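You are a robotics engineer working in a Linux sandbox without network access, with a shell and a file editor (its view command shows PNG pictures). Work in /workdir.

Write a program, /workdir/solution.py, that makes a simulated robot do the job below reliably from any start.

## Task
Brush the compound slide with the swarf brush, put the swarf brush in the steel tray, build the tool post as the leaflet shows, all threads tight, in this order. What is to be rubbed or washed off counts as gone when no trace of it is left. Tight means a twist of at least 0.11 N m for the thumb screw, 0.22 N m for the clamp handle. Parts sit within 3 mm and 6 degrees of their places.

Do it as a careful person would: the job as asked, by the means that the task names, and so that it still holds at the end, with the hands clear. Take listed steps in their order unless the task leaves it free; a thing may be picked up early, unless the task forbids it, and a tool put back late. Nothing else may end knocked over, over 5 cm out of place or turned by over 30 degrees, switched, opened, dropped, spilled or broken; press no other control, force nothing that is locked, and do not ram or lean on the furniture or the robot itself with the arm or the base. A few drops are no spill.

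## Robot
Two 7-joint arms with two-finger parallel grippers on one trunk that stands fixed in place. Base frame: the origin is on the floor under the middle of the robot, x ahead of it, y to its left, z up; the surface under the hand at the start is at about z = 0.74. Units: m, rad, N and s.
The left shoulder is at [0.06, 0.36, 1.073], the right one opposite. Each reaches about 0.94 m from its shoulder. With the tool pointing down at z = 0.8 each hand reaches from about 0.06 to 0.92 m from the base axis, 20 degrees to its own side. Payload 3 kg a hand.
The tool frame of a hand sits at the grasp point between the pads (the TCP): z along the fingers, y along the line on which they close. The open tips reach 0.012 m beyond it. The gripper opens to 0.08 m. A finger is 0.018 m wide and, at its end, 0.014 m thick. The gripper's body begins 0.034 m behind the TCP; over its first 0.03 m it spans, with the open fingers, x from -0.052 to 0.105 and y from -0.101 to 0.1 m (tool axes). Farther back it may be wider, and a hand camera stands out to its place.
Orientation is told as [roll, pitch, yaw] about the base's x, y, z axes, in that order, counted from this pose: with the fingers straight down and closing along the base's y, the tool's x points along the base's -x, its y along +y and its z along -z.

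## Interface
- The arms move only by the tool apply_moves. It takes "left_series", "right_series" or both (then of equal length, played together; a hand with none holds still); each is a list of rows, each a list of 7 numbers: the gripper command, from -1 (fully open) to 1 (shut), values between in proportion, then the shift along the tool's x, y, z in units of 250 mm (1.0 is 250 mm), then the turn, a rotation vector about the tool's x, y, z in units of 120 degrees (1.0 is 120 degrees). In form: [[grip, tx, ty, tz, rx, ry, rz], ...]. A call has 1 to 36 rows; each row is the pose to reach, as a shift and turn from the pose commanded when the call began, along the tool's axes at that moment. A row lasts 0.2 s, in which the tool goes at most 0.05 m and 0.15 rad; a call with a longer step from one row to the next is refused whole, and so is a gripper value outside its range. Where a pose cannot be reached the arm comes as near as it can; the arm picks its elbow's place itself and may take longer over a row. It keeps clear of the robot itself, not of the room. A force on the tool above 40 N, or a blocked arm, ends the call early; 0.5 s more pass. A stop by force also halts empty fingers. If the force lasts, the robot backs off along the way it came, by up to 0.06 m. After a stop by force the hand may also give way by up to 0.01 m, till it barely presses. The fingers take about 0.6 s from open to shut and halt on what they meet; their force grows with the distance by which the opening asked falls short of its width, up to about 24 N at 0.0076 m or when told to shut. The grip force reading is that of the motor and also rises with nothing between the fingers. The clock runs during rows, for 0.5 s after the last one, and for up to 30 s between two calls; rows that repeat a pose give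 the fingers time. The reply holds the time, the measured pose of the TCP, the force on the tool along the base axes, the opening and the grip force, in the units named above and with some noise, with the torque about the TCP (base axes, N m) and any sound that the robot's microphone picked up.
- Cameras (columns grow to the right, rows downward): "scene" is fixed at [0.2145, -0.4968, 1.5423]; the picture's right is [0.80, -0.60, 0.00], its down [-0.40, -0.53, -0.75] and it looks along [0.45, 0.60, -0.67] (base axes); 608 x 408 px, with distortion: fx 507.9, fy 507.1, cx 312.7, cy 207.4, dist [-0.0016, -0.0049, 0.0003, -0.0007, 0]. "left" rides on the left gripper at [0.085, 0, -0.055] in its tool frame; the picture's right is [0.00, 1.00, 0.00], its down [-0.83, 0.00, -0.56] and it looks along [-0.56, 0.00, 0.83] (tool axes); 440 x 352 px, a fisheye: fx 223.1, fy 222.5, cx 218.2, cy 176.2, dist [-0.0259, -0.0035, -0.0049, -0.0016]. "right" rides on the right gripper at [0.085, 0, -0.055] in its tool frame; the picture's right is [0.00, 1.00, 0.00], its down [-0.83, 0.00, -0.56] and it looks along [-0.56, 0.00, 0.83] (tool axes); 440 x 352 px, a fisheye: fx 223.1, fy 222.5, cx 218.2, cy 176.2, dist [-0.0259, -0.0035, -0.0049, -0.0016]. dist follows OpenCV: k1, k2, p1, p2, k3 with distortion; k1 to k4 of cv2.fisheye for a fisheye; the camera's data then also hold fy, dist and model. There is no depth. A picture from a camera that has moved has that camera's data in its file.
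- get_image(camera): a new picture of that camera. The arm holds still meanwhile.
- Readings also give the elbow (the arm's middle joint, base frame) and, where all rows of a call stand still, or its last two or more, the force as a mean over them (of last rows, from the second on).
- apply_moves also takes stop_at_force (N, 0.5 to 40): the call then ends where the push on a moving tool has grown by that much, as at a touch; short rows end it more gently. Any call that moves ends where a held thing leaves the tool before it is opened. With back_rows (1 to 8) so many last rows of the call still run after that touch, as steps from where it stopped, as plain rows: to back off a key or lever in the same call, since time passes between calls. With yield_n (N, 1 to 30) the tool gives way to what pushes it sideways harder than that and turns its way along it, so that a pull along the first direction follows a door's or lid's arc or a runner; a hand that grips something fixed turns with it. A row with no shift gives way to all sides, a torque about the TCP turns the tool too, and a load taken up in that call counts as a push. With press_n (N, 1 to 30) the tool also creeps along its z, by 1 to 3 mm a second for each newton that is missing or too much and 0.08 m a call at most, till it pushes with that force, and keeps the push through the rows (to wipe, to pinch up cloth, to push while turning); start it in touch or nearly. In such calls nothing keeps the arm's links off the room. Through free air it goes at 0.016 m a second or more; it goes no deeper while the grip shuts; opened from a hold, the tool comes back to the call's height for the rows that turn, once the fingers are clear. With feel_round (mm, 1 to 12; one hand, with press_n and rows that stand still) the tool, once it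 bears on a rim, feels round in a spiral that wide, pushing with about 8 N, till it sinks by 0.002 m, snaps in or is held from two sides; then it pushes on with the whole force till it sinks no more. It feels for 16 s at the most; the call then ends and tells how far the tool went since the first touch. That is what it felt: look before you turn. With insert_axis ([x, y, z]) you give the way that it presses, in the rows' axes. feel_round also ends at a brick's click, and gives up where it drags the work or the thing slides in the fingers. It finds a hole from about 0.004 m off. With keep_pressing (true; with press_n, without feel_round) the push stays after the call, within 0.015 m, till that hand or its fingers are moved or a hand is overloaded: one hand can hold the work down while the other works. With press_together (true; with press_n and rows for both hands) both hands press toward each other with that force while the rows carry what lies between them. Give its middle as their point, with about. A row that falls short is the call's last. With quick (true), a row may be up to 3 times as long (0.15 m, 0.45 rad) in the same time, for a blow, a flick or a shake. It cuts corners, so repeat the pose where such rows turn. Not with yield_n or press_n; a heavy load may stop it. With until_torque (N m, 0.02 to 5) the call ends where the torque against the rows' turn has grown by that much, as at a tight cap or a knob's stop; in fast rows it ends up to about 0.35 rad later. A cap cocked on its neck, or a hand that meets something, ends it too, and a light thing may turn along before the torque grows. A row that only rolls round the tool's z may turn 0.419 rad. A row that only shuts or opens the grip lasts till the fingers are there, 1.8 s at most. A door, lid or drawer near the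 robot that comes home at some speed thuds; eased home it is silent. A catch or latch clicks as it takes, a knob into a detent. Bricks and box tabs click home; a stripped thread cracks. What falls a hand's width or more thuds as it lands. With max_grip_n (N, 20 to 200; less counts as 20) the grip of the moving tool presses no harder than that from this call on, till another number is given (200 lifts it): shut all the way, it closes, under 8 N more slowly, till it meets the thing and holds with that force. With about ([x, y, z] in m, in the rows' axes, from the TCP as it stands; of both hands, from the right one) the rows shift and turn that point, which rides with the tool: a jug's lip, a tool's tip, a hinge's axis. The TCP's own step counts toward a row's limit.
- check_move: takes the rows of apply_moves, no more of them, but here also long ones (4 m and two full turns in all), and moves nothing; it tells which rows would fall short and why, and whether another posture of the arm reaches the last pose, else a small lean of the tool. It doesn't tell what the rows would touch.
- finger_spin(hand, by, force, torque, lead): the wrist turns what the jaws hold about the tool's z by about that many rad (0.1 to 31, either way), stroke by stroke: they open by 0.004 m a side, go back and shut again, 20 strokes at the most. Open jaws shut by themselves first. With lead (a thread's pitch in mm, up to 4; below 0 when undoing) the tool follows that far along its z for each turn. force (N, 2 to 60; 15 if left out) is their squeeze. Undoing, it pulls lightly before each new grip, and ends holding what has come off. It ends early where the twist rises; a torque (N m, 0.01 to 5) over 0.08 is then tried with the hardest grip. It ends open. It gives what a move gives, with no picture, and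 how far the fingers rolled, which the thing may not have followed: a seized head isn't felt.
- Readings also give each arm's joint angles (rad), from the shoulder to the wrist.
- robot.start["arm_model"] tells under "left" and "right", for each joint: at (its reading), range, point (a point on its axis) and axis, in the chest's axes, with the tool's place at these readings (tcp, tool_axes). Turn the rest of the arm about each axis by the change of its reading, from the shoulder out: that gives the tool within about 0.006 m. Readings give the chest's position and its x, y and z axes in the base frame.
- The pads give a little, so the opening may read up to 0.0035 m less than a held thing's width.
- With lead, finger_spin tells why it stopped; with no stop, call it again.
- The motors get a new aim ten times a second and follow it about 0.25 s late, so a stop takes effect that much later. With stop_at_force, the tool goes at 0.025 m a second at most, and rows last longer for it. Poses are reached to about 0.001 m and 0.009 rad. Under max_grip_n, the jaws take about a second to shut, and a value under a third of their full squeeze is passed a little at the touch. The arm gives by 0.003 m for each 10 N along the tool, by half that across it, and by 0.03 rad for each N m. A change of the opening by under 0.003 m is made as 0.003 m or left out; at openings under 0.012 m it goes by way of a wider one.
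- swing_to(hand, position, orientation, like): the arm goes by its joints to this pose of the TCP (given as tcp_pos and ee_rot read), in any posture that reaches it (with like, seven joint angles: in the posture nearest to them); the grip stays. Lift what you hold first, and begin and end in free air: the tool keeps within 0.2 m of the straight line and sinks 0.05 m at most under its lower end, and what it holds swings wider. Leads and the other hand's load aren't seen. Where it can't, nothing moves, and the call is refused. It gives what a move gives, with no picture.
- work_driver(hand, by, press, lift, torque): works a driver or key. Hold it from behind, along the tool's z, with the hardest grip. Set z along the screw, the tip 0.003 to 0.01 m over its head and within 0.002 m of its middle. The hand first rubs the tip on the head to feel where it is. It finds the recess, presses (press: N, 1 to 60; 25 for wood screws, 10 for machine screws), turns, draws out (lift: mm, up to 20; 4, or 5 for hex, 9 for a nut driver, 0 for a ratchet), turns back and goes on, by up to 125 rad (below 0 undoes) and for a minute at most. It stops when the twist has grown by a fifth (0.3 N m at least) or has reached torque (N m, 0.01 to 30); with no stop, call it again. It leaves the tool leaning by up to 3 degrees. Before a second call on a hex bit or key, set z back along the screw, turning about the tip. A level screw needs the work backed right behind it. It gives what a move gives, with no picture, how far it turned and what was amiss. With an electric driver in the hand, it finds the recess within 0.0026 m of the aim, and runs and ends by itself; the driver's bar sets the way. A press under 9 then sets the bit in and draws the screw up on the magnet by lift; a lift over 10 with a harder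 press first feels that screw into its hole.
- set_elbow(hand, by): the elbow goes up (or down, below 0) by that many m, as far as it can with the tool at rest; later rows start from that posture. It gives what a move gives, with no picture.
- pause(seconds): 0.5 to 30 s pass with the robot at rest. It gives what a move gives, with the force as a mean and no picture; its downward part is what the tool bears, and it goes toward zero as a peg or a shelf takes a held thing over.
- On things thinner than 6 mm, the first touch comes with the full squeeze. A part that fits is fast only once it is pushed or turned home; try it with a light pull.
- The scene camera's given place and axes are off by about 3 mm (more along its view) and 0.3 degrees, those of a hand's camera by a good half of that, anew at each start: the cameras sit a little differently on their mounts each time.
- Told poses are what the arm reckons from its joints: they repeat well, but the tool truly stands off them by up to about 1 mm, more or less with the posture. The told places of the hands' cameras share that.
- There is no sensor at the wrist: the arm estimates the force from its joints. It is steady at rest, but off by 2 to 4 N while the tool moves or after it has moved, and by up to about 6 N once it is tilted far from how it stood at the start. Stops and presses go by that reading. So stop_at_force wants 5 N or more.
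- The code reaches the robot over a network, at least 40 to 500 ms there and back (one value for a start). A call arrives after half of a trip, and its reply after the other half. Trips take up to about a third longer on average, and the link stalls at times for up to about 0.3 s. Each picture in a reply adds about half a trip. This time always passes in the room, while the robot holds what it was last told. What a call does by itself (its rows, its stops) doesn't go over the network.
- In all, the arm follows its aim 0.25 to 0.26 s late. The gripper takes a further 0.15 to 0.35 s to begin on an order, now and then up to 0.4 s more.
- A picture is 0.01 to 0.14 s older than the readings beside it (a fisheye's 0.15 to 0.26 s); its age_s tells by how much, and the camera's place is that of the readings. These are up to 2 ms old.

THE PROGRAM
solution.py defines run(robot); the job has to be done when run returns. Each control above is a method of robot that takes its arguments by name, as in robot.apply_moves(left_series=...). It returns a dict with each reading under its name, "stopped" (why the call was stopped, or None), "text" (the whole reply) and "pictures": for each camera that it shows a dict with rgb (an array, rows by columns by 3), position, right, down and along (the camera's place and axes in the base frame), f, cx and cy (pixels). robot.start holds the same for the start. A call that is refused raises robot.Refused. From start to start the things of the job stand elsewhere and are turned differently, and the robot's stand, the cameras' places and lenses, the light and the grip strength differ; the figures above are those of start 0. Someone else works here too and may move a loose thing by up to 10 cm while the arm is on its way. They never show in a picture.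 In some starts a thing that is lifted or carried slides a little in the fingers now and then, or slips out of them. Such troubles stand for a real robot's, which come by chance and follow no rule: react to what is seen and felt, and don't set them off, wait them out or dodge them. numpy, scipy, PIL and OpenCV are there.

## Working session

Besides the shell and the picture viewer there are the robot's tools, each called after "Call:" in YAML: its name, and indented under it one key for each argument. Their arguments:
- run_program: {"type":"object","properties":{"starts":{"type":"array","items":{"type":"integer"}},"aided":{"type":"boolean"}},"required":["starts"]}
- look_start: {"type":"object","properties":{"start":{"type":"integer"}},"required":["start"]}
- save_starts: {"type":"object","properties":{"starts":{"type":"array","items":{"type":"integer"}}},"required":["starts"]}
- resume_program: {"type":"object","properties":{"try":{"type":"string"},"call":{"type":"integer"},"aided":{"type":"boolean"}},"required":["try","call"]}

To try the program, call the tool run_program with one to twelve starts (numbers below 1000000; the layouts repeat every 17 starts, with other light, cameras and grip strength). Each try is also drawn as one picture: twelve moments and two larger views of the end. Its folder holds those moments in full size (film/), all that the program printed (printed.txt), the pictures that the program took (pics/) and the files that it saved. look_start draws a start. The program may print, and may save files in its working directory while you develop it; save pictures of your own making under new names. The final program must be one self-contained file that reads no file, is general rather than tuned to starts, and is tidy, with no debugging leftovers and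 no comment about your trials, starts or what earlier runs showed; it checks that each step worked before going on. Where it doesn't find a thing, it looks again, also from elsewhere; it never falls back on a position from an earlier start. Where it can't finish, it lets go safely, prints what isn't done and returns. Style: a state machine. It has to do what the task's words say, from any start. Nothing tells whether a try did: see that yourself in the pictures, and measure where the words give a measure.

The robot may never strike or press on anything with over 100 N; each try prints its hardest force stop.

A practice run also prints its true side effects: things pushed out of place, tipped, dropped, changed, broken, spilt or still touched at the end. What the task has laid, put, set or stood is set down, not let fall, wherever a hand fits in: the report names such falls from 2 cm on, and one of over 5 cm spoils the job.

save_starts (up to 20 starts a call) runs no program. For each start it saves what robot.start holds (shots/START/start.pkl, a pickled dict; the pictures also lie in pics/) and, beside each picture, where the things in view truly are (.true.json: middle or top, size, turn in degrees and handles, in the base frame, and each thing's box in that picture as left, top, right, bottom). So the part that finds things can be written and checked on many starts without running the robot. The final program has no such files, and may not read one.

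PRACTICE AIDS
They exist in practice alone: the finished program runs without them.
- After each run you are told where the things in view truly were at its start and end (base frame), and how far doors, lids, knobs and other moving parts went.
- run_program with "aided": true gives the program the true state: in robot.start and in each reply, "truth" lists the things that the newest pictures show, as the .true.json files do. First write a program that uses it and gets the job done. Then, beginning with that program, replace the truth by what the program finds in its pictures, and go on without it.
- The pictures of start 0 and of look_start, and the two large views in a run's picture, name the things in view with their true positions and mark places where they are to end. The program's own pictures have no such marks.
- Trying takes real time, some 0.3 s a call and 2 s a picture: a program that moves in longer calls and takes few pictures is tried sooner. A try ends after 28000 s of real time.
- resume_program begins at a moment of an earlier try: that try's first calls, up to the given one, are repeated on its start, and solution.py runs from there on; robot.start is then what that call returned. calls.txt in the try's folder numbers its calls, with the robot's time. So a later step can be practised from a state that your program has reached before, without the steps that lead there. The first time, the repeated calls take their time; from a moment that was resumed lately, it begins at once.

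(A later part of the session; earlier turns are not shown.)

```bash
cd /workdir; cat src/h_plan.py src/j_eyes.py
```

```text
# ---------------------------------------------------------------- choosing grasps and ways

@dataclass
class Pinch:
    """Two opposite faces to hold a thing by, along the y of this pose; half is their size along x and z."""
    pose: np.ndarray
    width: float
    half: tuple
    cost: float = 0.0


TOOL_PINCHES = [Pinch(shift(x), 12, (7, 6)) for x in (-44, 0, 43)]
PINCHES = {
    BRUSH: [Pinch(shift(-28), 17.8, (12, 4.5))],
    PIN: [Pinch(shift(), 8, (0, 10)), Pinch(turn('x', 90), 21, (3, 3), 3)],
    SLEEVE: [Pinch(shift(), 20, (0, 20)), Pinch(turn('x', 90), 42, (9, 9), 3)],
    TURRET: [Pinch(shift(z=14), 58, (28, 7))],
    RED_TOOL: TOOL_PINCHES,
    BLUE_TOOL: TOOL_PINCHES,
    SCREW: [Pinch(shift(), 18, (0, 5.5)), Pinch(shift(z=-19), 7.5, (0, 12), 3),
            Pinch(shift(z=-15) @ turn('y', -80.2) @ turn('z', 90), 44, (3, 3), 4)],
    WASHER: [Pinch(shift(), 26, (1, 2))],
    COLLAR: [Pinch(shift(), 24, (0, 7)), Pinch(turn('x', 90), 14, (9, 9), 3)],
    HANDLE: [Pinch(turn('z', angle), 27, (0, 17), abs(angle) / 150) for angle in (0, 35, -35, 65, -65, 90)],
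}
SLANTS = (5, 12, 20, 30, 37, 45, 52, 60, 75, 90, 105, 120, 135, 150, 165)
SPINS = np.array([turn('z', -angle) for angle in range(0, 360, 15)])


@dataclass
class Grasps:
    """Poses of the hand in a thing's frame, the widths that it meets there, and how poor each hold is."""
    poses: np.ndarray
    widths: np.ndarray
    costs: np.ndarray


def pinch_grasps(kind, pinch):
    along = pinch.pose[2, 2] > 0.5
    slants = [0] + [side * slant for slant in SLANTS for side in (-1, 1) if slant <= 90 or kind is SCREW and along]
    rolls = (0,) if kind.repeat <= 180 and along else (0, 180)
    aims = np.array([turn('y', 180 - slant) @ turn('z', roll) for slant in slants for roll in rolls])
    anchors = np.array([shift(z=z) for z in ticks(pinch.half[1], 9)])
    depths = np.array([shift(z=-depth) for depth in (0, 3, 5.5, 7.5, 9, 10.5, 12)])
    poses = (anchors[:, None, None] @ aims[:, None] @ depths).reshape(-1, 4, 4)
    patch = np.array([(x, 0, z) for x in ticks(pinch.half[0], 1.5) for z in ticks(pinch.half[1], 0.5)])
    on_pad = apply(inv(poses), patch)[..., ::2] - PAD_MIDDLE
    touching = (np.abs(on_pad) < PAD_HALF - 0.8).all(2)[..., None]
    middle = (on_pad * touching).sum(1) / (touching.sum(1) + 1e-9)
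    extent = np.sqrt(12 * ((on_pad - middle[:, None]) ** 2 * touching).sum((1, 2)) / (touching.sum((1, 2)) + 1e-9))
    costs = pinch.cost + 3 * np.maximum(1 - extent / 10, 0) + 0.5 * (norm(middle) / 8) ** 2
    least = 1.9 if kind is WASHER else 2.9
    poses, costs = pinch.pose @ poses[extent > least], costs[extent > least]
    points = apply(inv(poses), kind.skin[0][thinned(len(kind.skin[0]), 300)])
    points = np.concatenate([points, points + 14 * UP], 1)
    clear = np.min([shape.distance(points).min(1) for shape in hand_kind(pinch.width + 5).shapes], 0) > 1
    return poses[clear], np.full(clear.sum(), float(pinch.width)), costs[clear]


@cache
def grasps_of(kind):
    return Grasps(*map(np.concatenate, zip(*(pinch_grasps(kind, pinch) for pinch in PINCHES[kind]))))


def symmetries(kind):
    """The turns that leave a thing as it is."""
    spins = SPINS[::int(kind.repeat // 15) or 1]
    return np.concatenate([spins, spins @ turn('x', 180)]) if kind in REVERSIBLE else spins


@dataclass(eq=False)
class Place:
    """Poses in another thing's frame, all as good as each other, where a thing is or may go.

    The hand has to fit in at the shifts in reaches as well. The thing comes down shifted aside, and may catch at
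    the heights in catches; where it is keyed, it takes a turn to get past the last of them. Where it is threaded,
    the hand should be able to turn on through the following poses. Then is where the thing goes next, with the
    same hold if that can be.
    """
    anchor: Thing
    poses: np.ndarray
    catches: tuple = ()
    reaches: tuple = ()
    aside: tuple = (0, 0, 0)
    keyed: bool = False
    threaded: bool = False
    cost: float = 0.0
    then: 'Place' = None


def room_for(points, terrain, margins, gaps):
    """For each set of points: the widest margin within which all tops stay the matching gap below them."""
    room, left = np.zeros(len(points)), np.arange(len(points))
    for margin, gap in zip(margins, gaps):
        left = left[(points[left, :, 2] - terrain.height(points[left], margin)).min(1) > gap]
        room[left] = margin
    return room


def appraise(hands, widths, terrain, arms):
    """For poses of the hand: their cost for each arm, the fingers' room, and the angle of each arm's last joint."""
    tilt, sideways = angle_between(hands[:, :3, 2], -UP), np.degrees(np.arcsin(np.abs(hands[:, 2, 1]).clip(0, 1)))
    cost = np.where((tilt < 68) & (sideways < 32), (tilt / 45) ** 2 + (sideways / 18) ** 2, np.inf)
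    room = np.zeros(len(hands))
    for width in np.unique(widths):
        some = np.flatnonzero(np.isfinite(cost) & (widths == width))
        points = apply(hands[some], finger_points(width, width + 5))
        room[some] = room_for(points, terrain, (1, 2, 4, 7), [-0.5] * 4)
        cost[some] += np.interp(room[some], (1, 2, 4, 7), (2.5, 1, 0.3, 0), left=np.inf)
        cost[some] += np.interp((points[..., 2] - terrain.height(points, 1)).min(1), (0, 1, 3), (1.5, 0.5, 0))
    for some in np.array_split(np.flatnonzero(np.isfinite(cost)), len(hands) // 3000 + 1):
        clear = room_for(apply(hands[some], BODY_POINTS), terrain, (2, 7), (2, 6))
        cost[some] += np.interp(clear, (2, 7), (1.5, 0), left=np.inf)
    some = np.flatnonzero(np.isfinite(cost))
    costs, rolls = np.full((len(arms), len(hands)), np.inf), np.zeros((len(arms), len(hands)))
    for i, arm in enumerate(arms if len(some) else []):
        joints, strain = arm.chain.solve(hands[some])
        clear = room_for(arm.chain.wrist_points(joints), terrain, [12], [5]) > 0
        costs[i, some], rolls[i, some] = np.where(clear, cost[some] + strain, np.inf), joints[:, 6]
    return costs, room, rolls


class Table:
    """The cost of having the hand at a place, by arm, grasp and pose of the place.

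    With a skew the hand is turned off by that angle about the vertical, and closing it turns the thing after it.
    """

    def __init__(self, place, grasps, terrain, arms, skew=0):
        self.hands = place.anchor.pose @ place.poses @ grasps.poses[:, None]
        self.hands[..., :3, :3] = turn('z', skew)[:3, :3] @ self.hands[..., :3, :3]
        shape = self.hands.shape[:2]
        widths, self.costs = np.repeat(grasps.widths + abs(skew) / 2, shape[1]), 0
        for reach in dict.fromkeys((*place.reaches, place.aside, (0, 0, 0))):
            hands = shift(*place.anchor.pose[:3, :3] @ reach) @ self.hands
            costs, room, rolls = appraise(hands.reshape(-1, 4, 4), widths, terrain, arms)
            self.costs = np.maximum(self.costs, costs.reshape(-1, *shape) + abs(skew) / 8)
        self.openings = np.minimum(widths + 4 + room * 1.3, WIDE_OPEN).reshape(shape)
        self.rolls, self.runs = rolls.reshape(-1, *shape), np.zeros(self.costs.shape, int)
        if place.threaded:
            self.weigh_runs()

    def weigh_runs(self):
        """Count how many poses on the hand can turn from each, and favour the long runs."""
        going, worst = np.isfinite(self.costs), self.costs
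        for ahead in range(1, 13):
            later, jump = np.roll(self.costs, -ahead, 2), np.roll(self.rolls, -ahead, 2) - np.roll(self.rolls, 1 - ahead, 2)
            going = going & (later < self.costs + 1.6) & (np.abs(jump) < 1)
            self.runs, worst = self.runs + going, np.where(going, np.maximum(worst, later), worst)
        self.costs = np.where(self.runs > 1, worst + 12 / (self.runs + 1), np.inf)


def cheapest(costs):
    index = np.unravel_index(np.argmin(costs), costs.shape)
    return costs[index], index


@dataclass
class Pick:
    """The arm, the pose and the opening to come with; the thing's pose in the hand and its width afterwards."""
    arm: Arm
    hand: np.ndarray
    opening: float
    hold: np.ndarray
    width: float


@dataclass
class Drop:
    """The place and its pose to put a thing at, and the opening to let go with.

    The hand may be stopped short of it by the lift, and can turn the thing on from there by the run.
    """
    route: 'Route'
    place: Place
    local: np.ndarray
    opening: float
    lift: float
    run: float

    @property
    def pose(self):
        return self.place.anchor.pose @ self.local


class Route:
    """The ways for a thing to its goal, directly or by setting it down at stops and taking it anew."""
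    HOP, GOOD_ENOUGH = 3.0, 4.0
    LIFTS = (0, 2, 5, 10, 16)

    def __init__(self, kind, goal, stops, terrain, arms, doubt):
        self.goal, self.stops, self.terrain, self.arms = goal, stops, terrain, arms
        self.grasps = grasps_of(kind)
        self.flaws = self.grasps.costs + doubt(len(arms), len(self.grasps.costs))
        self.arrival = self.table(goal).costs.min(2)
        if goal.then:
            self.arrival += np.minimum(self.table(goal.then).costs.min(2), self.HOP)

    def table(self, place):
        return Table(place, self.grasps, self.terrain, self.arms)

    @cached_property
    def onward(self):
        """For each stop: its costs by arm and grasp, and the cost of going on from there."""
        tables = {stop: self.table(stop).costs.min(2) for stop in self.stops}
        ahead, onward = self.arrival, {}
        for _ in range(3):
            onward = {stop: (self.flaws + costs + ahead).min() + self.HOP + stop.cost for stop, costs in tables.items()}
            ahead = np.min([ahead] + [costs + onward[stop] for stop, costs in tables.items()], 0)
        return ahead, onward

    def pick(self, thing):
        """The best way to take the thing."""
        offers = []
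        for skew in (0, 15, -15, 30, -30) if thing.kind.repeat == 0 else (0,):
            table = Table(Place(thing, symmetries(thing.kind)), self.grasps, self.terrain, self.arms, skew)
            costs = table.costs + self.flaws[..., None]
            for i, arm in enumerate(self.arms):
                costs[i] += 0.1 * np.abs(table.rolls[i] - arm.joints[6])
            cost, index = cheapest(costs + self.arrival[..., None])
            if not cost < costs.min() + self.GOOD_ENOUGH:
                cost, index = cheapest(costs + self.onward[0][..., None])
            offers.append((cost, index, table))
            if np.isfinite(cost) and costs[index] < self.GOOD_ENOUGH:
                break
        cost, (arm, grasp, variant), table = min(offers, key=lambda offer: offer[0])
        if np.isinf(cost):
            raise Setback(f'no way is found to bring the {thing.kind.name} to its place')
        trace('pick', thing.kind.name, self.arms[arm].side, 'cost', cost, 'at pick', table.costs[arm, grasp, variant], 'flaw', self.flaws[arm, grasp], 'arrival', self.arrival[arm, grasp], 'tilt', angle_between(table.hands[grasp, variant][:3, 2], -UP), 'grasp', self.grasps.poses[grasp][:3, 3], self.grasps.poses[grasp][:3, 2], self.grasps.widths[grasp], table.openings[grasp, variant])
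        return Pick(self.arms[arm], table.hands[grasp, variant], table.openings[grasp, variant],
                    inv(self.grasps.poses[grasp]), self.grasps.widths[grasp])

    def drop(self, arm):
        """Where this arm, with the hold that it has, does best to put the thing."""
        grasp = Grasps(inv(arm.hold)[None], np.array([arm.width]), np.zeros(1))

        def offer(place, onward, lift):
            raised = replace(place, poses=shift(z=lift) @ place.poses)
            table = Table(raised, grasp, self.terrain, [arm])
            cost, index = cheapest(table.costs + onward + lift + 0.1 * np.abs(table.rolls - arm.joints[6]))
            return cost, Drop(self, place, place.poses[index[2]], table.openings[index[1:]], lift, 15 * table.runs[index])

        offers = [offer(self.goal, 0, lift) for lift in self.LIFTS[:2 if self.goal.catches else None]]
        if min(cost for cost, _ in offers) > self.GOOD_ENOUGH + 2:
            offers += [offer(stop, min(onward, 50), lift) for stop, onward in self.onward[1].items() for lift in self.LIFTS]
        cost, drop = min(offers, key=lambda offer: offer[0])
        if np.isinf(cost):
            raise Setback(f'no place is found to put the {arm.load.kind.name}')
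        trace('drop', 'goal' if drop.place is self.goal else 'stop', cost, drop.pose[:3, 3], 'tilt', angle_between((drop.pose @ inv(arm.hold))[:3, 2], -UP), 'run', drop.run, 'lift', drop.lift)
        return drop


# ---------------------------------------------------------------- keeping the bench up to date from pictures

def find_bench(views):
    """The board and the leaflet, roughly, from pictures taken high above the table."""
    face = block((-140, 140), (-360, 285), (-15, 0), 'board')
    poses = spread_over(range(600, 900, 14), range(-350, 350, 14), 755, range(-16, 17, 4))
    pose, contrast = best_rectangle(views, (1, 1, -2), face, poses)
    board = Thing(BOARD, pose)
    outlined = fit({board: LEVEL, **{view.lens: MOUNT for view in views}}, views, [], (10, 6, 3))
    trace('board', board.place, heading(board.pose), contrast, outlined)
    if contrast < 8:
        raise Setback('the board is not found')
    poses = board.pose @ spread_over(range(150, 300, 12), range(-300, 300, 12), -15, range(-20, 21, 4))
    leaflet = Thing(LEAFLET, best_rectangle(views, (0, 0, 1), LEAFLET.shapes[0], poses)[0])
    fit({leaflet: LEVEL * 2}, views, [board], (10, 6, 3))
    return Bench(board, leaflet)


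def calibrate(bench, views, arms):
    """Find how the cameras sit on their mounts, from what is known to lie level, and the fingers before them."""
    slack = {thing: LEVEL for thing in [bench.board, bench.leaflet] + bench.spare(SLIDE)}
    fit({**slack, **{arm.lens: MOUNT * 1.5 for arm in arms}}, views, bench.scene(), (5, 3, 2) if bench.things else (8, 5, 3, 2))
    for arm in arms:
        offsets = []
        for view in (view for view in views if view.lens is arm.lens):
            told = view.hand.pose @ inv(arm.offset)
            pads, hand = Thing(PADS, told), view.hand
            view.hand = Thing(Kind('hand', HOUSING), told)
            fit({pads: pivoting(pads, told, (1, 1.5, 0.7, 0.001, 0.001, 0.001))}, [view], [])
            view.hand = hand
            offsets.append(point_in(inv(told), pads.place))
        arm.pads = np.median(offsets, 0)
        trace('calibration', arm.side, step_between(np.eye(4), arm.lens.pose) * np.repeat([1, 57.3], 3), 'pads', arm.pads, np.std(offsets, 0))


def confirm(bench, thing, views):
    """Fit a thing anew near where it was; tell whether the views still show it there."""
    whole, others = bench.whole(thing), bench.group(thing)
    scene = bench.scene(*others)
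    for view in views:
        view.expect(scene)
    if support(whole.kind, whole.pose[None], views)[1][0] < 0.01 * norm(whole.kind.skin[1]).sum():
        return True
    if thing in bench.fitted.values():
        offers = [Thing(whole.kind, whole.pose @ turn('z', angle)) for angle in (0, -4, 4)]
        merits = [fit({offer: LEVEL * (0.12, 0.12, 1, 1, 1, 0.15)}, views, scene) for offer in offers]
        outlined, whole = max(merits), offers[np.argmax(merits)]
    elif thing.kind in (SLIDE, TRAY):
        outlined = fit({whole: LEVEL * (0.3, 0.3, 1, 1, 1, 0.1)}, views, scene)
    else:
        outlined = refine(whole, views, scene, bench.terrain(*others), (8, 5, 3, 2))[0]
    share = coloured(whole, views)[1]
    trace('confirm', thing.kind.name, outlined, share, step_between(thing.pose, whole.pose) * np.repeat([1, 57.3], 3))
    seen('confirm', views, [whole], scene)
    if outlined + 0.3 * max(share, -0.6) < (0.55 if len(views) > 1 else 0.45) or outlined < 0.35:
        return False
    bench.move(thing, whole.pose)
    return True


def find_things(bench, views, arms):
    """Keep what the views bear out, and search them for all that is missing."""
    for thing in [thing for thing in bench.things if thing not in bench.fitted.values()]:
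        if confirm(bench, thing, nearest_views(views, thing.place + 8 * UP, 4)):
            continue
        if len(bench.group(thing)) == 1:
            bench.things.remove(thing)
            continue
        for whole in search([bench.whole(thing).kind], views, bench.scene(*bench.group(thing))):
            bench.move(thing, whole.pose)
    for any_look, tier in [(False, tier) for tier in TIERS] + [(True, sum(TIERS, []))]:
        missing = list((Counter(tier) - Counter(thing.kind for thing in bench.things)).elements())
        if missing:
            bench.things += search(missing, views, bench.scene(), any_look)
        if SLIDE in missing and not bench.fitted:
            calibrate(bench, views, arms)
    trace('found', len(bench.things), 'missing', [kind.name for kind in Counter(sum(TIERS, [])) - Counter(thing.kind for thing in bench.things)])


def check_hold(bench, arm, view):
    """Find how the load lies between the pads: as it was grasped, unless the view speaks clearly for a slip."""
    load, pads, scene = arm.load, arm.pose @ shift(z=4), bench.scene(arm.load)
    grasped = Thing(load.kind, arm.pose @ arm.grasped)
    view.expect(scene)

    def in_sight(thing):
        return len(find_edges(view, thing, scene + [thing], 2).points)

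    def tried(pose, spreads, reaches):
        thing = Thing(load.kind, pose)
        outlined = fit({thing: pivoting(thing, pads, spreads)}, [view], scene, reaches)
        slip = step_between(pads, thing.pose @ inv(grasped.pose) @ pads)
        merit = (outlined - 0.35 + 0.3 * coloured(thing, [view])[1]) * min(in_sight(thing) / (in_sight(grasped) + 1), 1)
        return merit - 0.012 * norm(slip[:3]) - 0.25 * norm(slip[3:]), thing.pose

    slides = [pads @ shift(x, 0, z) @ turn('y', angle) @ inv(pads) @ grasped.pose
              for x in (-10, -5, 0, 5, 10) for z in (-4, 0, 4, 8) for angle in range(-42, 43, 6)]
    gained, shown = support(load.kind, np.array(slides), [view], 3)
    starts = [grasped.pose, load.pose] + [slides[i] for i in np.argsort(-gained / (shown + shown.mean()))[:3]]
    kept = tried(grasped.pose, (0.3, 0.3, 0.3, 0.005, 0.005, 0.005), (3, 2))
    slid = max((tried(pose, (2, 0.3, 2, 0.01, 0.12, 0.01), (8, 5, 3, 2)) for pose in starts), key=lambda offer: offer[0])
    moved = norm(apply(slid[1] - grasped.pose, load.kind.skin[0])).max()
    load.pose = (slid if slid[0] > kept[0] + 0.15 and moved > 2 else kept)[1]
    trace('hold', load.kind.name, 'kept', kept[0], 'slid', slid[0], step_between(np.eye(4), inv(pads) @ slid[1] @ inv(grasped.pose) @ pads)[[0, 2, 4]] * (1, 1, 57.3), 'SLID' if load.pose is slid[1] else '', 'opening', arm.opening)
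    seen('hold', [view], [load], scene)
    arm.hold = inv(arm.pose) @ load.pose


def check_seat(bench, thing, seated, views):
    """Fit a part that should sit at this pose; tell whether it does."""
    scene = bench.scene(*bench.group(thing))
    for view in views:
        view.expect(scene)
    spreads = (3, 3, 1, 0.01, 0.02, 0.05) if thing.kind in (RED_TOOL, BLUE_TOOL) else (0.5, 0.5, 2, 0.02, 0.02, 0.05)
    found = Thing(thing.kind, seated)
    outlined = fit({found: pivoting(found, seated, spreads)}, views, scene, (8, 5, 3, 2))
    off = step_between(seated, found.pose)
    trace('seat', thing.kind.name, outlined, coloured(found, views)[1], off * np.repeat([1, 57.3], 3))
    seen('seat', views, [found], scene)
    thing.pose = nudged(seated, off * (1, 1, 0, 0, 0, 1))
    return outlined > 0.35 and norm(off[:3]) < 2.8 and norm(off[3:]) < 0.1


def swarf_grain(slide, view):
    """The fine light and dark pattern on the part of the slide where the swarf lies, zero where it is hidden."""
    xs, ys = np.mgrid[-46:46:0.7, -40:40:0.7]
    points = apply(slide.pose, SWARF + np.dstack([xs, ys, 0 * xs]))
    pixels = view.project(points)
    shown = sample(view.depth, pixels) > norm(points - view.eye) - 5
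    inside = ndimage.binary_erosion(shown, iterations=4) & (np.abs(xs) < 36) & (np.abs(ys) < 30.5)
    light = np.log(sample(view.rgb, pixels).mean(2) + 10) * inside
    fine, coarse = (ndimage.gaussian_filter(light, width) / (ndimage.gaussian_filter(1.0 * inside, width) + 1e-6)
                    for width in (1.5, 6))
    swarfed(light, (fine - coarse) * inside)
    return (fine - coarse) * inside


def swarf_left(first, now):
    """The share of its first pattern that is left in the worst quarter of the swarf; what is hidden counts as left."""
    both = (first != 0) & (now != 0)
    quarters = [(xs, ys) for xs in (slice(66), slice(66, None)) for ys in (slice(57), slice(57, None))]
    shares = [(first * now)[part].sum() / (first * first * both)[part].sum() if both[part].sum() > 300 else 1.0
              for part in quarters if np.count_nonzero(first[part]) > 600]
    trace('swarf left', np.array(shares), [int(both[part].sum()) for part in quarters])
    return max(shares, default=1.0)
```

```bash
cd /workdir; cat src/a_geometry.py src/b_things.py src/e_hand.py
```

```text
"""Brush the compound slide, put the brush in the tray and build the four-way tool post.

Lengths are in mm and angles in degrees, except where they pass to or from the robot.
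A pose is a 4 x 4 matrix; most helpers also take stacks of poses.
"""
import itertools
from collections import Counter
from dataclasses import dataclass, replace
from enum import Enum, auto
from functools import cache, cached_property

import cv2
import numpy as np
from scipy import ndimage
from scipy.spatial.transform import Rotation

inv = np.linalg.inv
UP = np.array([0.0, 0.0, 1.0])


class Setback(Exception):
    """A step did not work out; looking again and trying anew may help."""


# ---------------------------------------------------------------- geometry

def shift(x=0.0, y=0.0, z=0.0):
    pose = np.eye(4)
    pose[:3, 3] = x, y, z
    return pose


def spin(vector):
    """The pose that turns by a rotation vector in radians."""
    pose = np.eye(4)
    pose[:3, :3] = Rotation.from_rotvec(vector).as_matrix()
    return pose


def turn(axis, degrees):
    return spin(np.eye(3)['xyz'.index(axis)] * np.radians(degrees))


def apply(pose, points):
    return np.asarray(points, float) @ np.swapaxes(pose[..., :3, :3], -1, -2) + pose[..., None, :3, 3]


def point_in(pose, point):
    return pose[..., :3, :3] @ np.asarray(point, float) + pose[..., :3, 3]


def nudged(pose, step):
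    """The pose shifted by step[:3] and turned about its own origin by step[3:] (radians)."""
    result = spin(step[3:]) @ pose
    result[:3, 3] = pose[:3, 3] + step[:3]
    return result


def step_between(start, end):
    return np.r_[end[:3, 3] - start[:3, 3], Rotation.from_matrix(end[:3, :3] @ start[:3, :3].T).as_rotvec()]


def twirled(pose, point, degrees):
    """The pose turned about the vertical through a point."""
    return shift(*point) @ turn('z', degrees) @ shift(*-point) @ pose


def dot(first, second):
    return np.einsum('...i,...i', first, second)


def norm(vectors):
    return np.sqrt(dot(vectors, vectors))


def unit(vectors):
    return vectors / (norm(vectors)[..., None] + 1e-12)


def angle_between(first, second):
    return np.degrees(np.arccos(np.clip(dot(unit(first), unit(second)), -1, 1)))


def heading(pose):
    return np.degrees(np.arctan2(pose[1, 0], pose[0, 0]))


def ticks(half, spacing):
    """Evenly spread middles of the pieces of [-half, half]."""
    count = max(1, round(2 * half / spacing))
    return (np.arange(count) + 0.5) * 2 * half / count - half


def circle(radius, spacing):
    angles = ticks(np.pi, min(spacing / radius, 0.55))
    return np.stack([np.cos(angles), np.sin(angles), 0 * angles], 1)


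# ---------------------------------------------------------------- shapes

@dataclass
class Shape:
    """A block, a rod along its z or a ball, with round holes (x, y, radius) through its z faces."""
    form: str
    pose: np.ndarray
    half: np.ndarray
    look: str
    holes: tuple = ()

    def moved(self, pose):
        return Shape(self.form, pose @ self.pose, self.half, self.look, self.holes)

    def corners(self):
        return apply(self.pose, np.array(list(itertools.product((-1, 1), repeat=3))) * self.half)

    def creases(self, spacing):
        """Rows of point, tangent and the two face normals along the sharp edges."""
        rows, axes = [], np.eye(3)
        if self.form == 'block':
            for i, a, b in itertools.product(range(3), (-1, 1), (-1, 1)):
                first, second = a * axes[i - 1], b * axes[i - 2]
                rows += [((first + second) * self.half + t * axes[i], axes[i], first, second)
                         for t in ticks(self.half[i], spacing)]
        for face in (UP, -UP):
            if self.form == 'rod':
                rows += [((out + face) * self.half, np.cross(UP, out), out, face)
                         for out in circle(self.half[0], spacing)]
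            for x, y, radius in self.holes:
                rows += [((x, y, 0) + out * radius + face * self.half, np.cross(UP, out), face, face)
                         for out in circle(radius, spacing)]
        return self._placed(np.reshape(rows, (-1, 4, 3)))

    def limbs(self, eye, spacing):
        """Rows like those of creases where a round surface turns away from the eye."""
        eye, radius = point_in(inv(self.pose), eye), self.half[0]
        toward = eye * (1, 1, self.form == 'ball')
        if self.form == 'block' or norm(toward) <= radius:
            return np.zeros((0, 4, 3))
        cosine, toward = radius / norm(toward), unit(toward)
        side = unit(np.cross(toward + (1e-6, 0, 0), UP))
        if self.form == 'rod':
            outs = cosine * toward + np.sqrt(1 - cosine ** 2) * np.array([side, -side])
            rows = [(out * radius + t * UP, UP, out + toward, out - toward)
                    for out in outs for t in ticks(self.half[2], spacing)]
        else:
            ring = circle(radius, spacing) @ [side, np.cross(toward, side), toward]
            rows = [(out * radius, np.cross(toward, out), out + toward, out - toward)
                    for out in cosine * toward + np.sqrt(1 - cosine ** 2) * ring]
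        return self._placed(np.array(rows))

    def skin(self, spacing):
        """Rows of point and normal all over the surface; a normal is as long as its patch is large."""
        rows, axes, (radius, _, height) = [], np.eye(3), self.half
        if self.form == 'ball':
            rings = [(np.sqrt(1 - z * z), z) for z in ticks(1, spacing / radius)]
            outs = [out * wide + z * UP for wide, z in rings for out in circle(radius, spacing)]
            rows = [(out * radius, out * 4 * np.pi * radius ** 2 / len(outs)) for out in outs]
        elif self.form == 'rod':
            spots = list(itertools.product(circle(radius, spacing), ticks(height, spacing)))
            rows = [(out * radius + z * UP, out * 4 * np.pi * radius * height / len(spots)) for out, z in spots]
        for i in {'block': (0, 1, 2), 'rod': (2,), 'ball': ()}[self.form]:
            spots = list(itertools.product(ticks(self.half[i - 2], spacing), ticks(self.half[i - 1], spacing)))
            area = 4 * self.half[i - 1] * self.half[i - 2] / len(spots)
            for (u, v), sign in itertools.product(spots, (-1, 1)):
                if self.form == 'block' or np.hypot(u, v) < radius:
                    rows.append((u * axes[i - 2] + v * axes[i - 1] + sign * axes[i] * self.half, sign * area * axes[i]))
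        return self._placed(np.reshape(rows, (-1, 2, 3)))

    def looks_at(self, points):
        """The look of points on the surface: the mouth of a hole is just a shade."""
        local, looks = apply(inv(self.pose), points), np.full(len(points), self.look, object)
        for x, y, radius in self.holes:
            looks[np.hypot(local[:, 0] - x, local[:, 1] - y) < radius] = 'shade'
        return looks.astype(str)

    def _placed(self, rows):
        rows = rows @ self.pose[:3, :3].T
        rows[:, 0] += self.pose[:3, 3]
        return rows

    def span(self, origins, directions):
        """How far along each ray the shape begins and ends; it is missed where the end comes first."""
        start = (origins - self.pose[:3, 3]) @ self.pose[:3, :3]
        way = directions @ self.pose[:3, :3] + 1e-9
        near, far = -np.inf, np.inf
        for i in {'block': (0, 1, 2), 'rod': (2,), 'ball': ()}[self.form]:
            middle, width = -start[..., i] / way[..., i], np.abs(self.half[i] / way[..., i])
            near, far = np.maximum(near, middle - width), np.minimum(far, middle + width)
        if self.form != 'block':
            curved = np.array([1.0, 1.0, self.form == 'ball'])
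            a, b, c = (way * way) @ curved, (way * start) @ curved, (start * start) @ curved - self.half[0] ** 2
            square = b * b - a * c
            width = np.where(square > 0, np.sqrt(np.abs(square)), -np.inf)
            near, far = np.maximum(near, (-b - width) / a), np.minimum(far, (-b + width) / a)
        return near, far

    def distance(self, points):
        """Distance from the surface, below zero inside."""
        local = np.abs((points - self.pose[:3, 3]) @ self.pose[:3, :3])
        if self.form == 'ball':
            return norm(local) - self.half[0]
        beyond = local - self.half
        if self.form == 'rod':
            beyond = np.stack([np.hypot(local[..., 0], local[..., 1]) - self.half[0], beyond[..., 2]], -1)
        return norm(np.maximum(beyond, 0)) + np.minimum(beyond.max(-1), 0)


def block(xs, ys, zs, look, holes=()):
    limits = np.array([xs, ys, zs], float)
    middle = limits.mean(1)
    holes = tuple((x - middle[0], y - middle[1], radius) for x, y, radius in holes)
    return Shape('block', shift(*middle), np.abs(limits[:, 1] - middle), look, holes)


def rod(start, end, radius, look, bore=0.0):
    start, end = np.array(start, float), np.array(end, float)
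    pose = shift(*(start + end) / 2)
    pose[:3, :3] = Rotation.align_vectors([end - start], [UP])[0].as_matrix()
    return Shape('rod', pose, np.array([radius, radius, norm(end - start) / 2]), look, ((0, 0, bore),) if bore else ())


def post(zs, radius, look, bore=0.0, at=(0, 0)):
    return rod((*at, zs[0]), (*at, zs[1]), radius, look, bore)


def flanks(outline, zs, look):
    """Blocks along both sides of an outline, which is given as pairs of x and half the width."""
    shapes = []
    for ((x0, y0), (x1, y1)), side in itertools.product(zip(outline, outline[1:]), (-1, 1)):
        along = shift(x0, side * y0) @ turn('z', side * np.degrees(np.arctan2(y1 - y0, x1 - x0)))
        shapes.append(block((0, np.hypot(x1 - x0, y1 - y0)), (0, -side * 1.4 * min(y0, y1)), zs, look).moved(along))
    return shapes


def ball(middle, radius, look):
    return Shape('ball', shift(*middle), np.full(3, float(radius)), look)


# ---------------------------------------------------------------- the things of the job

@dataclass(eq=False)
class Kind:
    """The build of one sort of thing, in its own frame: z up when it stands as it is meant to.

    It rests on a flat top at the tilts in rests, and may be met at those in leans; a tilt is about y, or a
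    pair about y and x. It looks the same again after a turn of repeat about z, which is 0 for round things.
    """
    name: str
    shapes: list
    spacing: float = 3.0
    rests: tuple = (0,)
    leans: tuple = ()
    repeat: float = 360

    @cached_property
    def creases(self):
        """The sharp edges, without those where a shape runs flush into another of its look."""
        kept = []
        for shape in self.shapes:
            rows, alike = shape.creases(self.spacing), [other for other in self.shapes if other.look == shape.look]
            points, _, first, second = rows.transpose(1, 0, 2)
            ahead, left, right = (np.min([other.distance(points + 0.3 * way) for other in alike], 0) < 0
                                  for way in (first + second, first - second, second - first))
            kept.append(rows[ahead | ~(left | right) | (dot(first, second) > 0.5)])
        return np.concatenate(kept)

    @cached_property
    def skin(self):
        """Surface points, their normals and the look at each."""
        patches = [shape.skin(self.spacing) for shape in self.shapes]
        looks = np.concatenate([shape.looks_at(rows[:, 0]) for shape, rows in zip(self.shapes, patches)])
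        points, normals = np.concatenate(patches).transpose(1, 0, 2)
        bare = np.min([shape.distance(points + 0.3 * unit(normals)) for shape in self.shapes], 0) > 0
        return points[bare], normals[bare], looks[bare]

    @cached_property
    def radius(self):
        return max(norm(shape.corners()).max() for shape in self.shapes)


@dataclass(eq=False)
class Thing:
    kind: Kind
    pose: np.ndarray

    @property
    def place(self):
        return self.pose[:3, 3]

    def shapes(self):
        return [shape.moved(self.pose) for shape in self.kind.shapes]

    def outline(self, eye):
        """Rows of point, tangent and two normals along all lines that may show as edges."""
        eye = point_in(inv(self.pose), eye)
        rows = np.concatenate([self.kind.creases] + [s.limbs(eye, self.kind.spacing) for s in self.kind.shapes])
        rows = rows @ self.pose[:3, :3].T
        rows[:, 0] += self.place
        return rows


def board_shapes():
    shapes = [block((-140, 140), (-360, 360), (-15, 0), 'board'),
              block((-99, -71), (-125.6, 34.4), (0, 15.5), 'fixture', [(*at, 4.1) for at in RACK_HOLES]),
              block((-99, -71), (-169.6, -141.6), (0, 7.5), 'fixture', [(*PIN_STAND, 4.2)]),
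              post((0, 9), 5.7, 'fixture', at=HANDLE_PEG)]
    shapes += [post((0, 8), 5.1, 'fixture', at=at) for at in PEGS]
    for x, y in itertools.product((-1, 1), repeat=2):
        shapes += [block((25 + 14 * x, 25 + 44 * x), (-10.3 + 74 * y, -10.3 + 84 * y), (0, 5.5), 'fixture'),
                   block((25 + 34 * x, 25 + 44 * x), (-10.3 + 54 * y, -10.3 + 74 * y), (0, 5.5), 'fixture')]
    for (x, y), along in itertools.product(((35, 231.5), (40, -200.3)), (-25, 25)):
        shapes.append(block((x + along - 4, x + along + 4), (y - 13, y + 13), (0, 7), 'fixture'))
    return shapes + [block((-105.5, -64.5), (y - 4, y + 4), (0, 6), 'fixture') for y in (122, 227)]


def turning_tool(colour):
    return Kind(f'{colour} tool', [block((-52, 44), (-6, 6), (-6, 6), colour),
                                   block((44, 56), (-5, 6), (-6, 5), 'tip')], 4)


RACK_HOLES = [(-85, 20.4), (-85, -23.6), (-85, -67.6), (-85, -111.6)]
PIN_STAND = (-85, -155.6)
PEGS = [(-85, -205.6), (-85, -257.8), (-85, -312.6)]
HANDLE_PEG = (21.3, -275.2)
PIN_HOLE = (-19, -19)
SCREW_HOLES = [(22.5, 22.5), (-22.5, -22.5), (22.5, -22.5), (-22.5, 22.5)]
TABLE_TOP = -15

TABLE = Kind('table', [block((-200, 400), (-800, 800), (-50, TABLE_TOP), 'table')], 50)
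LEAFLET = Kind('leaflet', [block((-211, 211), (0, 302), (-2, 0), 'paper').moved(foot @ turn('x', 62))
                           for foot in (turn('z', -90), shift(284) @ turn('z', 90))], 12)
BOARD = Kind('board', board_shapes(), 7)
TRAY = Kind('tray', [block((-136, 136), (-37, 37), (0, 4), 'tray')]
            + [block((-130, 130), (34 * side, 37 * side), (4, 18), 'tray') for side in (-1, 1)]
            + [block((133 * side, 136 * side), (-31, 31), (4, 18), 'tray') for side in (-1, 1)], 8, repeat=180)
SLIDE = Kind('compound slide', [
    block((-105, 45), (-35, 35), (-13, 0), 'slide', [(*PIN_HOLE, 4.2)]),
    block((-101, 41), (-30.5, 30.5), (-26, -13), 'dark'),
    post((0, 70.5), 6, 'chrome'),
    rod((-105, 0, -12), (-121.5, 0, -12), 12, 'chrome'),
    block((-135, -129), (-29, 29), (-16.5, -7.5), 'chrome'),
    rod((-135, 22.3, -12), (-165, 22.3, -12), 4, 'chrome')], 5)
BRUSH = Kind('swarf brush', [
    block((-104, 6), (-4.6, 4.6), (-5, 5), 'green'),
    *flanks([(-104, 4.6), (-86, 9.7), (-41, 7), (-13, 8.2), (6, 17.6)], (-5, 5), 'green'),
    block((6, 19), (-17.6, 17.6), (-5, 5), 'green'),
    block((19, 46), (-18.5, 18.5), (-7, 7), 'ferrule'),
    block((46, 98), (-18, 18), (-6, 6), 'bristle')], 4)
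PIN = Kind('index pin', [post((-10.5, 10.5), 3.6, 'chrome')], 1.6, (0, 90), (45,), 0)
SLEEVE = Kind('centre sleeve', [post((-20.5, 20.5), 9.6, 'brass', 6.4)], 3, (0, 90), (25, 65), 0)
TURRET = Kind('tool turret', [
    block((-29, 29), (-29, 29), (7, 21), 'dark', [(0, 0, 10.1)] + [(*at, 4) for at in SCREW_HOLES]),
    block((-16, 16), (-16, 16), (-10, 7), 'dark'),
    block((-29, 29), (-29, 29), (-21, -10), 'dark', [(0, 0, 10.1)])],
    4, (0,), (15,), 90)
RED_TOOL, BLUE_TOOL = turning_tool('red'), turning_tool('blue')
SCREW = Kind('thumb screw', [post((-5.6, 5.4), 8.7, 'chrome'), post((-35.5, -5.6), 3.6, 'dark')],
             2.5, (0, 80.2, 180), (50, 65, 95, 110), 0)
WASHER = Kind('thrust washer', [post((-1.7, 1.7), 12.8, 'brass', 6.1)], 2.5, (0,), (25, 50), 0)
COLLAR = Kind('spacing collar', [post((-6.8, 6.8), 11.6, 'chrome', 6.3)], 2.5, (0, 90), (22, 45, 68), 0)
HANDLE = Kind('clamp handle', [
    post((-18, 0), 13.7, 'dark'),
    post((0, 18), 12.1, 'dark'),
    rod((12, 0, 10.9), (62, 0, 23.2), 3.4, 'chrome'),
    ball((70, 0, 26), 9.7, 'dark')], 3, (), (5, 40, (0, 90), (0, -90), (-9, 90), (-9, -90)))
REVERSIBLE = (PIN, SLEEVE, WASHER, COLLAR)

# Where the board's holes and pegs hold parts upright.
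STANDS = {SCREW: [shift(*at, 36) for at in RACK_HOLES], PIN: [shift(*PIN_STAND, 10.5)],
          SLEEVE: [shift(*PEGS[0], 20.5)], WASHER: [shift(*PEGS[1], 8.6)], COLLAR: [shift(*PEGS[2], 7)],
          HANDLE: [shift(*HANDLE_PEG, 19)]}


# ---------------------------------------------------------------- the gripper, in its tool frame

WIDE_OPEN = 80.0
BACK_OFF = 28
PAD_MIDDLE, PAD_HALF = np.array([0, 2.9]), np.array([8.5, 8.5])
PADS = Kind('pads', [block((-8.6, 8.6), (40.3 * side, 49.4 * side), (-6.2, 9.4), 'hand') for side in (-1, 1)], 2)
HOUSING = [block((-20.5, 20.5), (-101, 101), (-107, -34), 'hand'), block((-52, -20), (-15, 15), (-78, -45), 'hand')]
CAMERA = block((-13, 13), (-15, 15), (-28, 0), 'hand').moved(shift(85, 0, -55) @ turn('y', -34))
BODY = Kind('hand', HOUSING + [
    CAMERA, CAMERA.moved(shift(z=-BACK_OFF)), post((-125, -109), 90, 'hand'),
    block((-30, 30), (-12, 12), (-10, 0), 'hand').moved(shift(52, 0, -77) @ turn('y', -19))], 11)
BODY_POINTS = np.vstack([BODY.skin[0][BODY.skin[1][:, 2] > -1], BODY.creases[BODY.creases[:, 2:, 2].max(1) > 0.5, 0]])


def hand_kind(opening):
    """What a hand's own camera sees of it."""
    shapes, inner = list(HOUSING), opening / 2
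    for side in (-1, 1):
        slant = block((-9, 9), (-6, 6), (-15, 15), 'hand').moved(shift(0, side * (inner + 14), -14) @ turn('x', 35 * side))
        shapes += [block((-9, 9), (side * inner, side * (inner + 14)), (-9, 12.2), 'hand'), slant,
                   block((-10, 10), (side * (inner + 10), side * (inner + 27)), (-34, -24), 'hand')]
    return Kind('hand', shapes)


def finger_points(shut, opened):
    """Points round the room that the fingers need to come in along z and to go between two openings."""
    inner, outer = shut / 2 + 1, opened / 2 + 14
    profile = [(y, 12.2) for y in np.linspace(inner, outer, 5)] + [(inner, z) for z in (4, -4, -12, -23)]
    profile += [(outer + wider, z) for wider, z in ((0, 6), (0, -1), (4, -8), (9, -15), (13, -23), (13, -30))]
    return np.array([(x, y * side, z) for x in (-9, -3, 3, 9) for y, z in profile for side in (-1, 1)])
```

```bash
cd /workdir; ls runs | tail -8; cat tools/lg.sh; W=170 tools/lg.sh 027_start1 | grep -v '\] truth' | head -90
```

```text
023_start5
024_start3
025_start3
026_start3
027_start0
027_start1
027_start3
027_start5
#!/bin/bash
# lg.sh run [from] [to] : compact log
awk -v a=${2:-0} -v b=${3:-99999} '{n=substr($1,2)+0} n>=a && n<=b' /workdir/runs/$1/log.txt | sed -e "s/; the commanded pose [a-z ,']*//" -e 's/\[ */[/g; s/  */ /g; s/ \]/]/g' | cut -c1-${W:-190}
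[0 0s] ==== ORIENT real 0s
[0 0s] board [744.39 112.25 755.] -0.03 45.535557 0.55
[0 0s] ==== SURVEY index pin real 1s
[31 66s] calibration left [0.07 -0.4 -1.24 -0.07 0.11 0.08] pads [0. -0.25 0.11] [0.05 0.11 0.05]
[31 66s] calibration right [1.37 -0.03 -0.27 -0.2 0.04 0.01] pads [0.03 0.45 0.78] [0.09 0.18 0.09]
[31 66s] calibration left [0.9 0.25 -1.38 0.06 0.07 0.09] pads [-0.28 0.48 -0.11] [0.06 0.11 0.06]
[31 66s] calibration right [1.18 0.3 -0.52 -0.14 0.04 0.] pads [-0.08 0.29 0.57] [0.09 0.18 0.09]
[31 66s] found 15 missing []
[31 66s] ==== SECURE index pin real 91s
[31 66s] pick thumb screw left cost 1.19 at pick 0.12 flaw 0.28 arrival 0.68 tilt 14.21 grasp [-4.51 0. 5.99] [0.6 0. -0.8] 18.0 31.1
[40 111s] confirm thumb screw 0.52 0.47 [0.63 -1.12 1.17 2.39 -1.37 -3.64]
[40 111s] pick thumb screw left cost 0.93 at pick 0.18 flaw 0.05 arrival 0.68 tilt 11.46 grasp [-3.31 0. 4.39] [0.6 0. -0.8] 18.0 31.1
[44 120s] reached [0.07 0.58 -0.06]
[45 121s] grip thumb screw 16.8 for 18.0 [-0.2 1.5 1.3]
[46 123s] drop goal 0.98 [660.11 135.84 791.04] tilt 36.99 run 0 lift 0
[48 129s] hold thumb screw kept 0.4 slid 0.4 [0.66 0.92 -1.21] opening 16.8
[50 137s] sank stopped in row 25 [0.55 0.5 1.74] [0.7 2. 1.2] 16.8
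[51 137s] hold thumb screw kept 0.34 slid 0.35 [-0.06 0.08 0.19] opening 16.8
[53 142s] ==== BRUSH index pin real 150s
[53 142s] pick swarf brush left cost 0.6 at pick 0.01 flaw 0.17 arrival 0.32 tilt 5.08 grasp [-28.78 0. 8.97] [0.09 0. -1.] 17.8 30.9
[60 154s] confirm swarf brush 0.5 0.54 [1.75 0.86 -0.98 0.08 0.24 0.16]
[60 154s] pick swarf brush left cost 0.55 at pick 0.01 flaw 0.17 arrival 0.32 tilt 4.99 grasp [-28.78 0. 8.97] [0.09 0. -1.] 17.8 30.9
[64 163s] reached [0.14 -0.49 0.2]
[65 165s] grip swarf brush 17.0 for 17.8 [1.1 0.7 1.3]
[66 167s] drop goal 0.43 [691.08 93.49 822.12] tilt 25.01 run 0 lift 0
[68 172s] hold swarf brush kept 0.23 slid 0.3 [0.43 -1.53 -0.32] opening 17.0
[68 172s] confirm compound slide 0.67 0.52 [1.22 0.78 0. -0. -0. 0.47]
[70 178s] hold swarf brush kept 0.18 slid 0.36 [1.43 -2.39 -0.09] SLID opening 17.0
[70 178s] confirm compound slide 0.67 0.81 [-0.25 -0.43 0. -0. -0. -0.19]
[70 178s] drop goal 0.49 [692.24 93.47 822.12] tilt 25.09 run 0 lift 0
[77 202s] hold swarf brush kept 0.16 slid 0.38 [1.58 -2.84 0.13] SLID opening 17.0
[77 202s] confirm compound slide 0.67 0.81 [0.08 -0.1 0. -0. -0. 0.02]
[77 202s] swarf left [0.05 0.43 -0.02 0.42] [2193, 2244, 2236, 2288]
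[77 202s] drop goal 0.44 [692.33 93.35 822.12] tilt 24.88 run 0 lift 0
[84 225s] hold swarf brush kept 0.28 slid 0.38 [1.76 -2.93 0.06] opening 17.0
[84 225s] confirm compound slide 0.67 0.8 [0.57 -0.41 0. -0. -0. -0.42]
[84 225s] swarf left [0.03 0.43 -0.03 0.42] [2193, 2244, 2236, 2288]
[84 225s] drop goal 0.45 [692.6 93.51 822.13] tilt 24.94 run 0 lift 0
[91 249s] hold swarf brush kept -0.02 slid 0.26 [-0.29 -0.8 6.02] SLID opening 17.0
[91 249s] confirm compound slide 0.68 0.81 [-0.77 0.64 0. -0. -0. 0.33]
[91 249s] swarf left [0.04 0.43 -0.01 0.41] [2193, 2244, 2236, 2288]
[91 249s] drop goal 0.27 [692.07 93.69 822.13] tilt 18.98 run 0 lift 0
[98 273s] hold swarf brush kept -0.05 slid 0.26 [0.18 -1.23 6.12] SLID opening 17.0
[98 273s] confirm compound slide 0.68 0.83 [0.26 0.07 0. -0. 0. 0.08]
[98 273s] swarf left [0.02 0.42 -0.02 0.4] [2192, 2244, 2236, 2288]
[98 273s] drop goal 0.27 [692.39 93.64 822.13] tilt 18.88 run 0 lift 0
[105 297s] hold swarf brush kept -0.03 slid 0.33 [0.88 -1.25 5.22] SLID opening 17.0
[105 297s] confirm compound slide 0.67 0.82 [-0.01 0.01 0. -0. -0. 0.02]
[105 297s] swarf left [0.04 0.41 -0.02 0.43] [2193, 2244, 2236, 2288]
[105 297s] drop goal 0.29 [692.39 93.63 822.13] tilt 19.78 run 0 lift 0
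[112 320s] hold swarf brush kept 0.04 slid 0.32 [0.85 -1.59 4.64] SLID opening 17.0
[112 320s] confirm compound slide 0.66 0.82 [-0. -0.07 0. -0. -0. -0.04]
[112 320s] swarf left [0.03 0.43 -0.02 0.42] [2193, 2244, 2236, 2288]
[112 320s] drop goal 0.3 [692.36 93.62 822.14] tilt 20.36 run 0 lift 0
[119 344s] hold swarf brush kept 0.06 slid 0.33 [0.83 -1.29 3.69] SLID opening 17.0
[119 344s] confirm compound slide 0.67 0.82 [0.15 -0.04 0. -0. -0. 0.]
[119 344s] swarf left [0.05 0.4 -0.01 0.43] [2193, 2244, 2236, 2288]
[119 344s] drop goal 0.32 [692.51 93.58 822.14] tilt 21.3 run 0 lift 0
[126 368s] hold swarf brush kept 0.15 slid 0.36 [0.6 -1.41 3.] SLID opening 17.0
[126 368s] confirm compound slide 0.66 0.82 [-0.26 -0.07 0. -0. -0. -0.01]
[126 368s] swarf left [0.04 0.44 -0.02 0.44] [2193, 2244, 2236, 2288]
[126 368s] SETBACK some swarf does not come off
[126 368s] ==== RECOVER index pin real 510s
[128 372s] drop goal 0.48 [705.33 291.37 762.03] tilt 7.99 run 0 lift 0
[130 378s] hold swarf brush kept 0.15 slid 0.28 [0.39 -1.43 2.88] opening 17.0
[132 384s] sank stopped in row 13 [1.02 -0.37 3.06] [0.5 1.2 1.7] 17.0
[134 388s] ==== SURVEY index pin real 533s
[164 449s] confirm tray 0.61 0.79 [-0.23 0.05 0. 0. 0. -0.36]
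[164 449s] confirm compound slide 0.65 0.74 [-0.93 0.02 -0. 0. 0. -0.26]
[164 449s] confirm swarf brush 0.63 0.75 [1.75 0.33 -0.01 -0. -0.01 0.06]
[164 449s] confirm red tool 0.8 0.75 [-0.13 0.24 -0.06 0.1 -0.01 0.16]
[164 449s] confirm blue tool 0.75 0.75 [-0.51 0.28 -0.62 0.05 0.08 -0.02]
[164 449s] confirm tool turret 0.67 0.75 [-0.22 0.43 0.01 -0. -0. -0.12]
[164 449s] confirm clamp handle 0.74 0.61 [0.94 0.02 1.32 0.22 6.85 0.06]
[164 449s] confirm centre sleeve 0.84 0.67 [-0.02 0.05 -0. 0. 0. 0.01]
[164 449s] confirm spacing collar 0.82 0.6 [-0.13 -0.1 0. 0. -0. -0.]
[164 449s] confirm thrust washer 0.79 0.57 [-0.1 0.16 0. -0. 0. -0.01]
[164 449s] confirm thumb screw 0.82 0.51 [-0.08 0.2 0. 0. -0. 0.]
[164 449s] confirm thumb screw 0.71 0.68 [-0.11 0.02 0. -0. 0. 0.27]
[164 449s] confirm thumb screw 0.78 0.37 [-0.27 0.18 -0. -0. -0. 0.]
[164 449s] confirm thumb screw 0.63 0.39 [-0.88 0.57 0. 0. -0.02 0.02]
[164 449s] confirm index pin 0.68 0.55 [-0.18 0.2 0. -0. -0. -0.]
[164 449s] found 15 missing []
[164 449s] ==== BRUSH index pin real 580s
[164 449s] pick swarf brush left cost 0.76 at pick 0.01 flaw 0.33 arrival 0.35 tilt 5.0 grasp [-29.05 0. 11.95] [0.09 0. -1.] 17.8 30.9
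[173 476s] confirm swarf brush 0.59 0.68 [-0.19 0.08 0.01 0. 0.01 -0.05]
[173 476s] pick swarf brush left cost 0.73 at pick 0.01 flaw 0.33 arrival 0.35 tilt 4.99 grasp [-29.05 0. 11.95] [0.09 0. -1.] 17.8 30.9
[177 485s] reached [-0.3 -0.06 -0.23]
[178 487s] grip swarf brush 17.0 for 17.8 [1.6 1.4 -0.2]
[179 489s] drop goal 0.34 [688.28 72.73 822.14] tilt 24.99 run 0 lift 0
```

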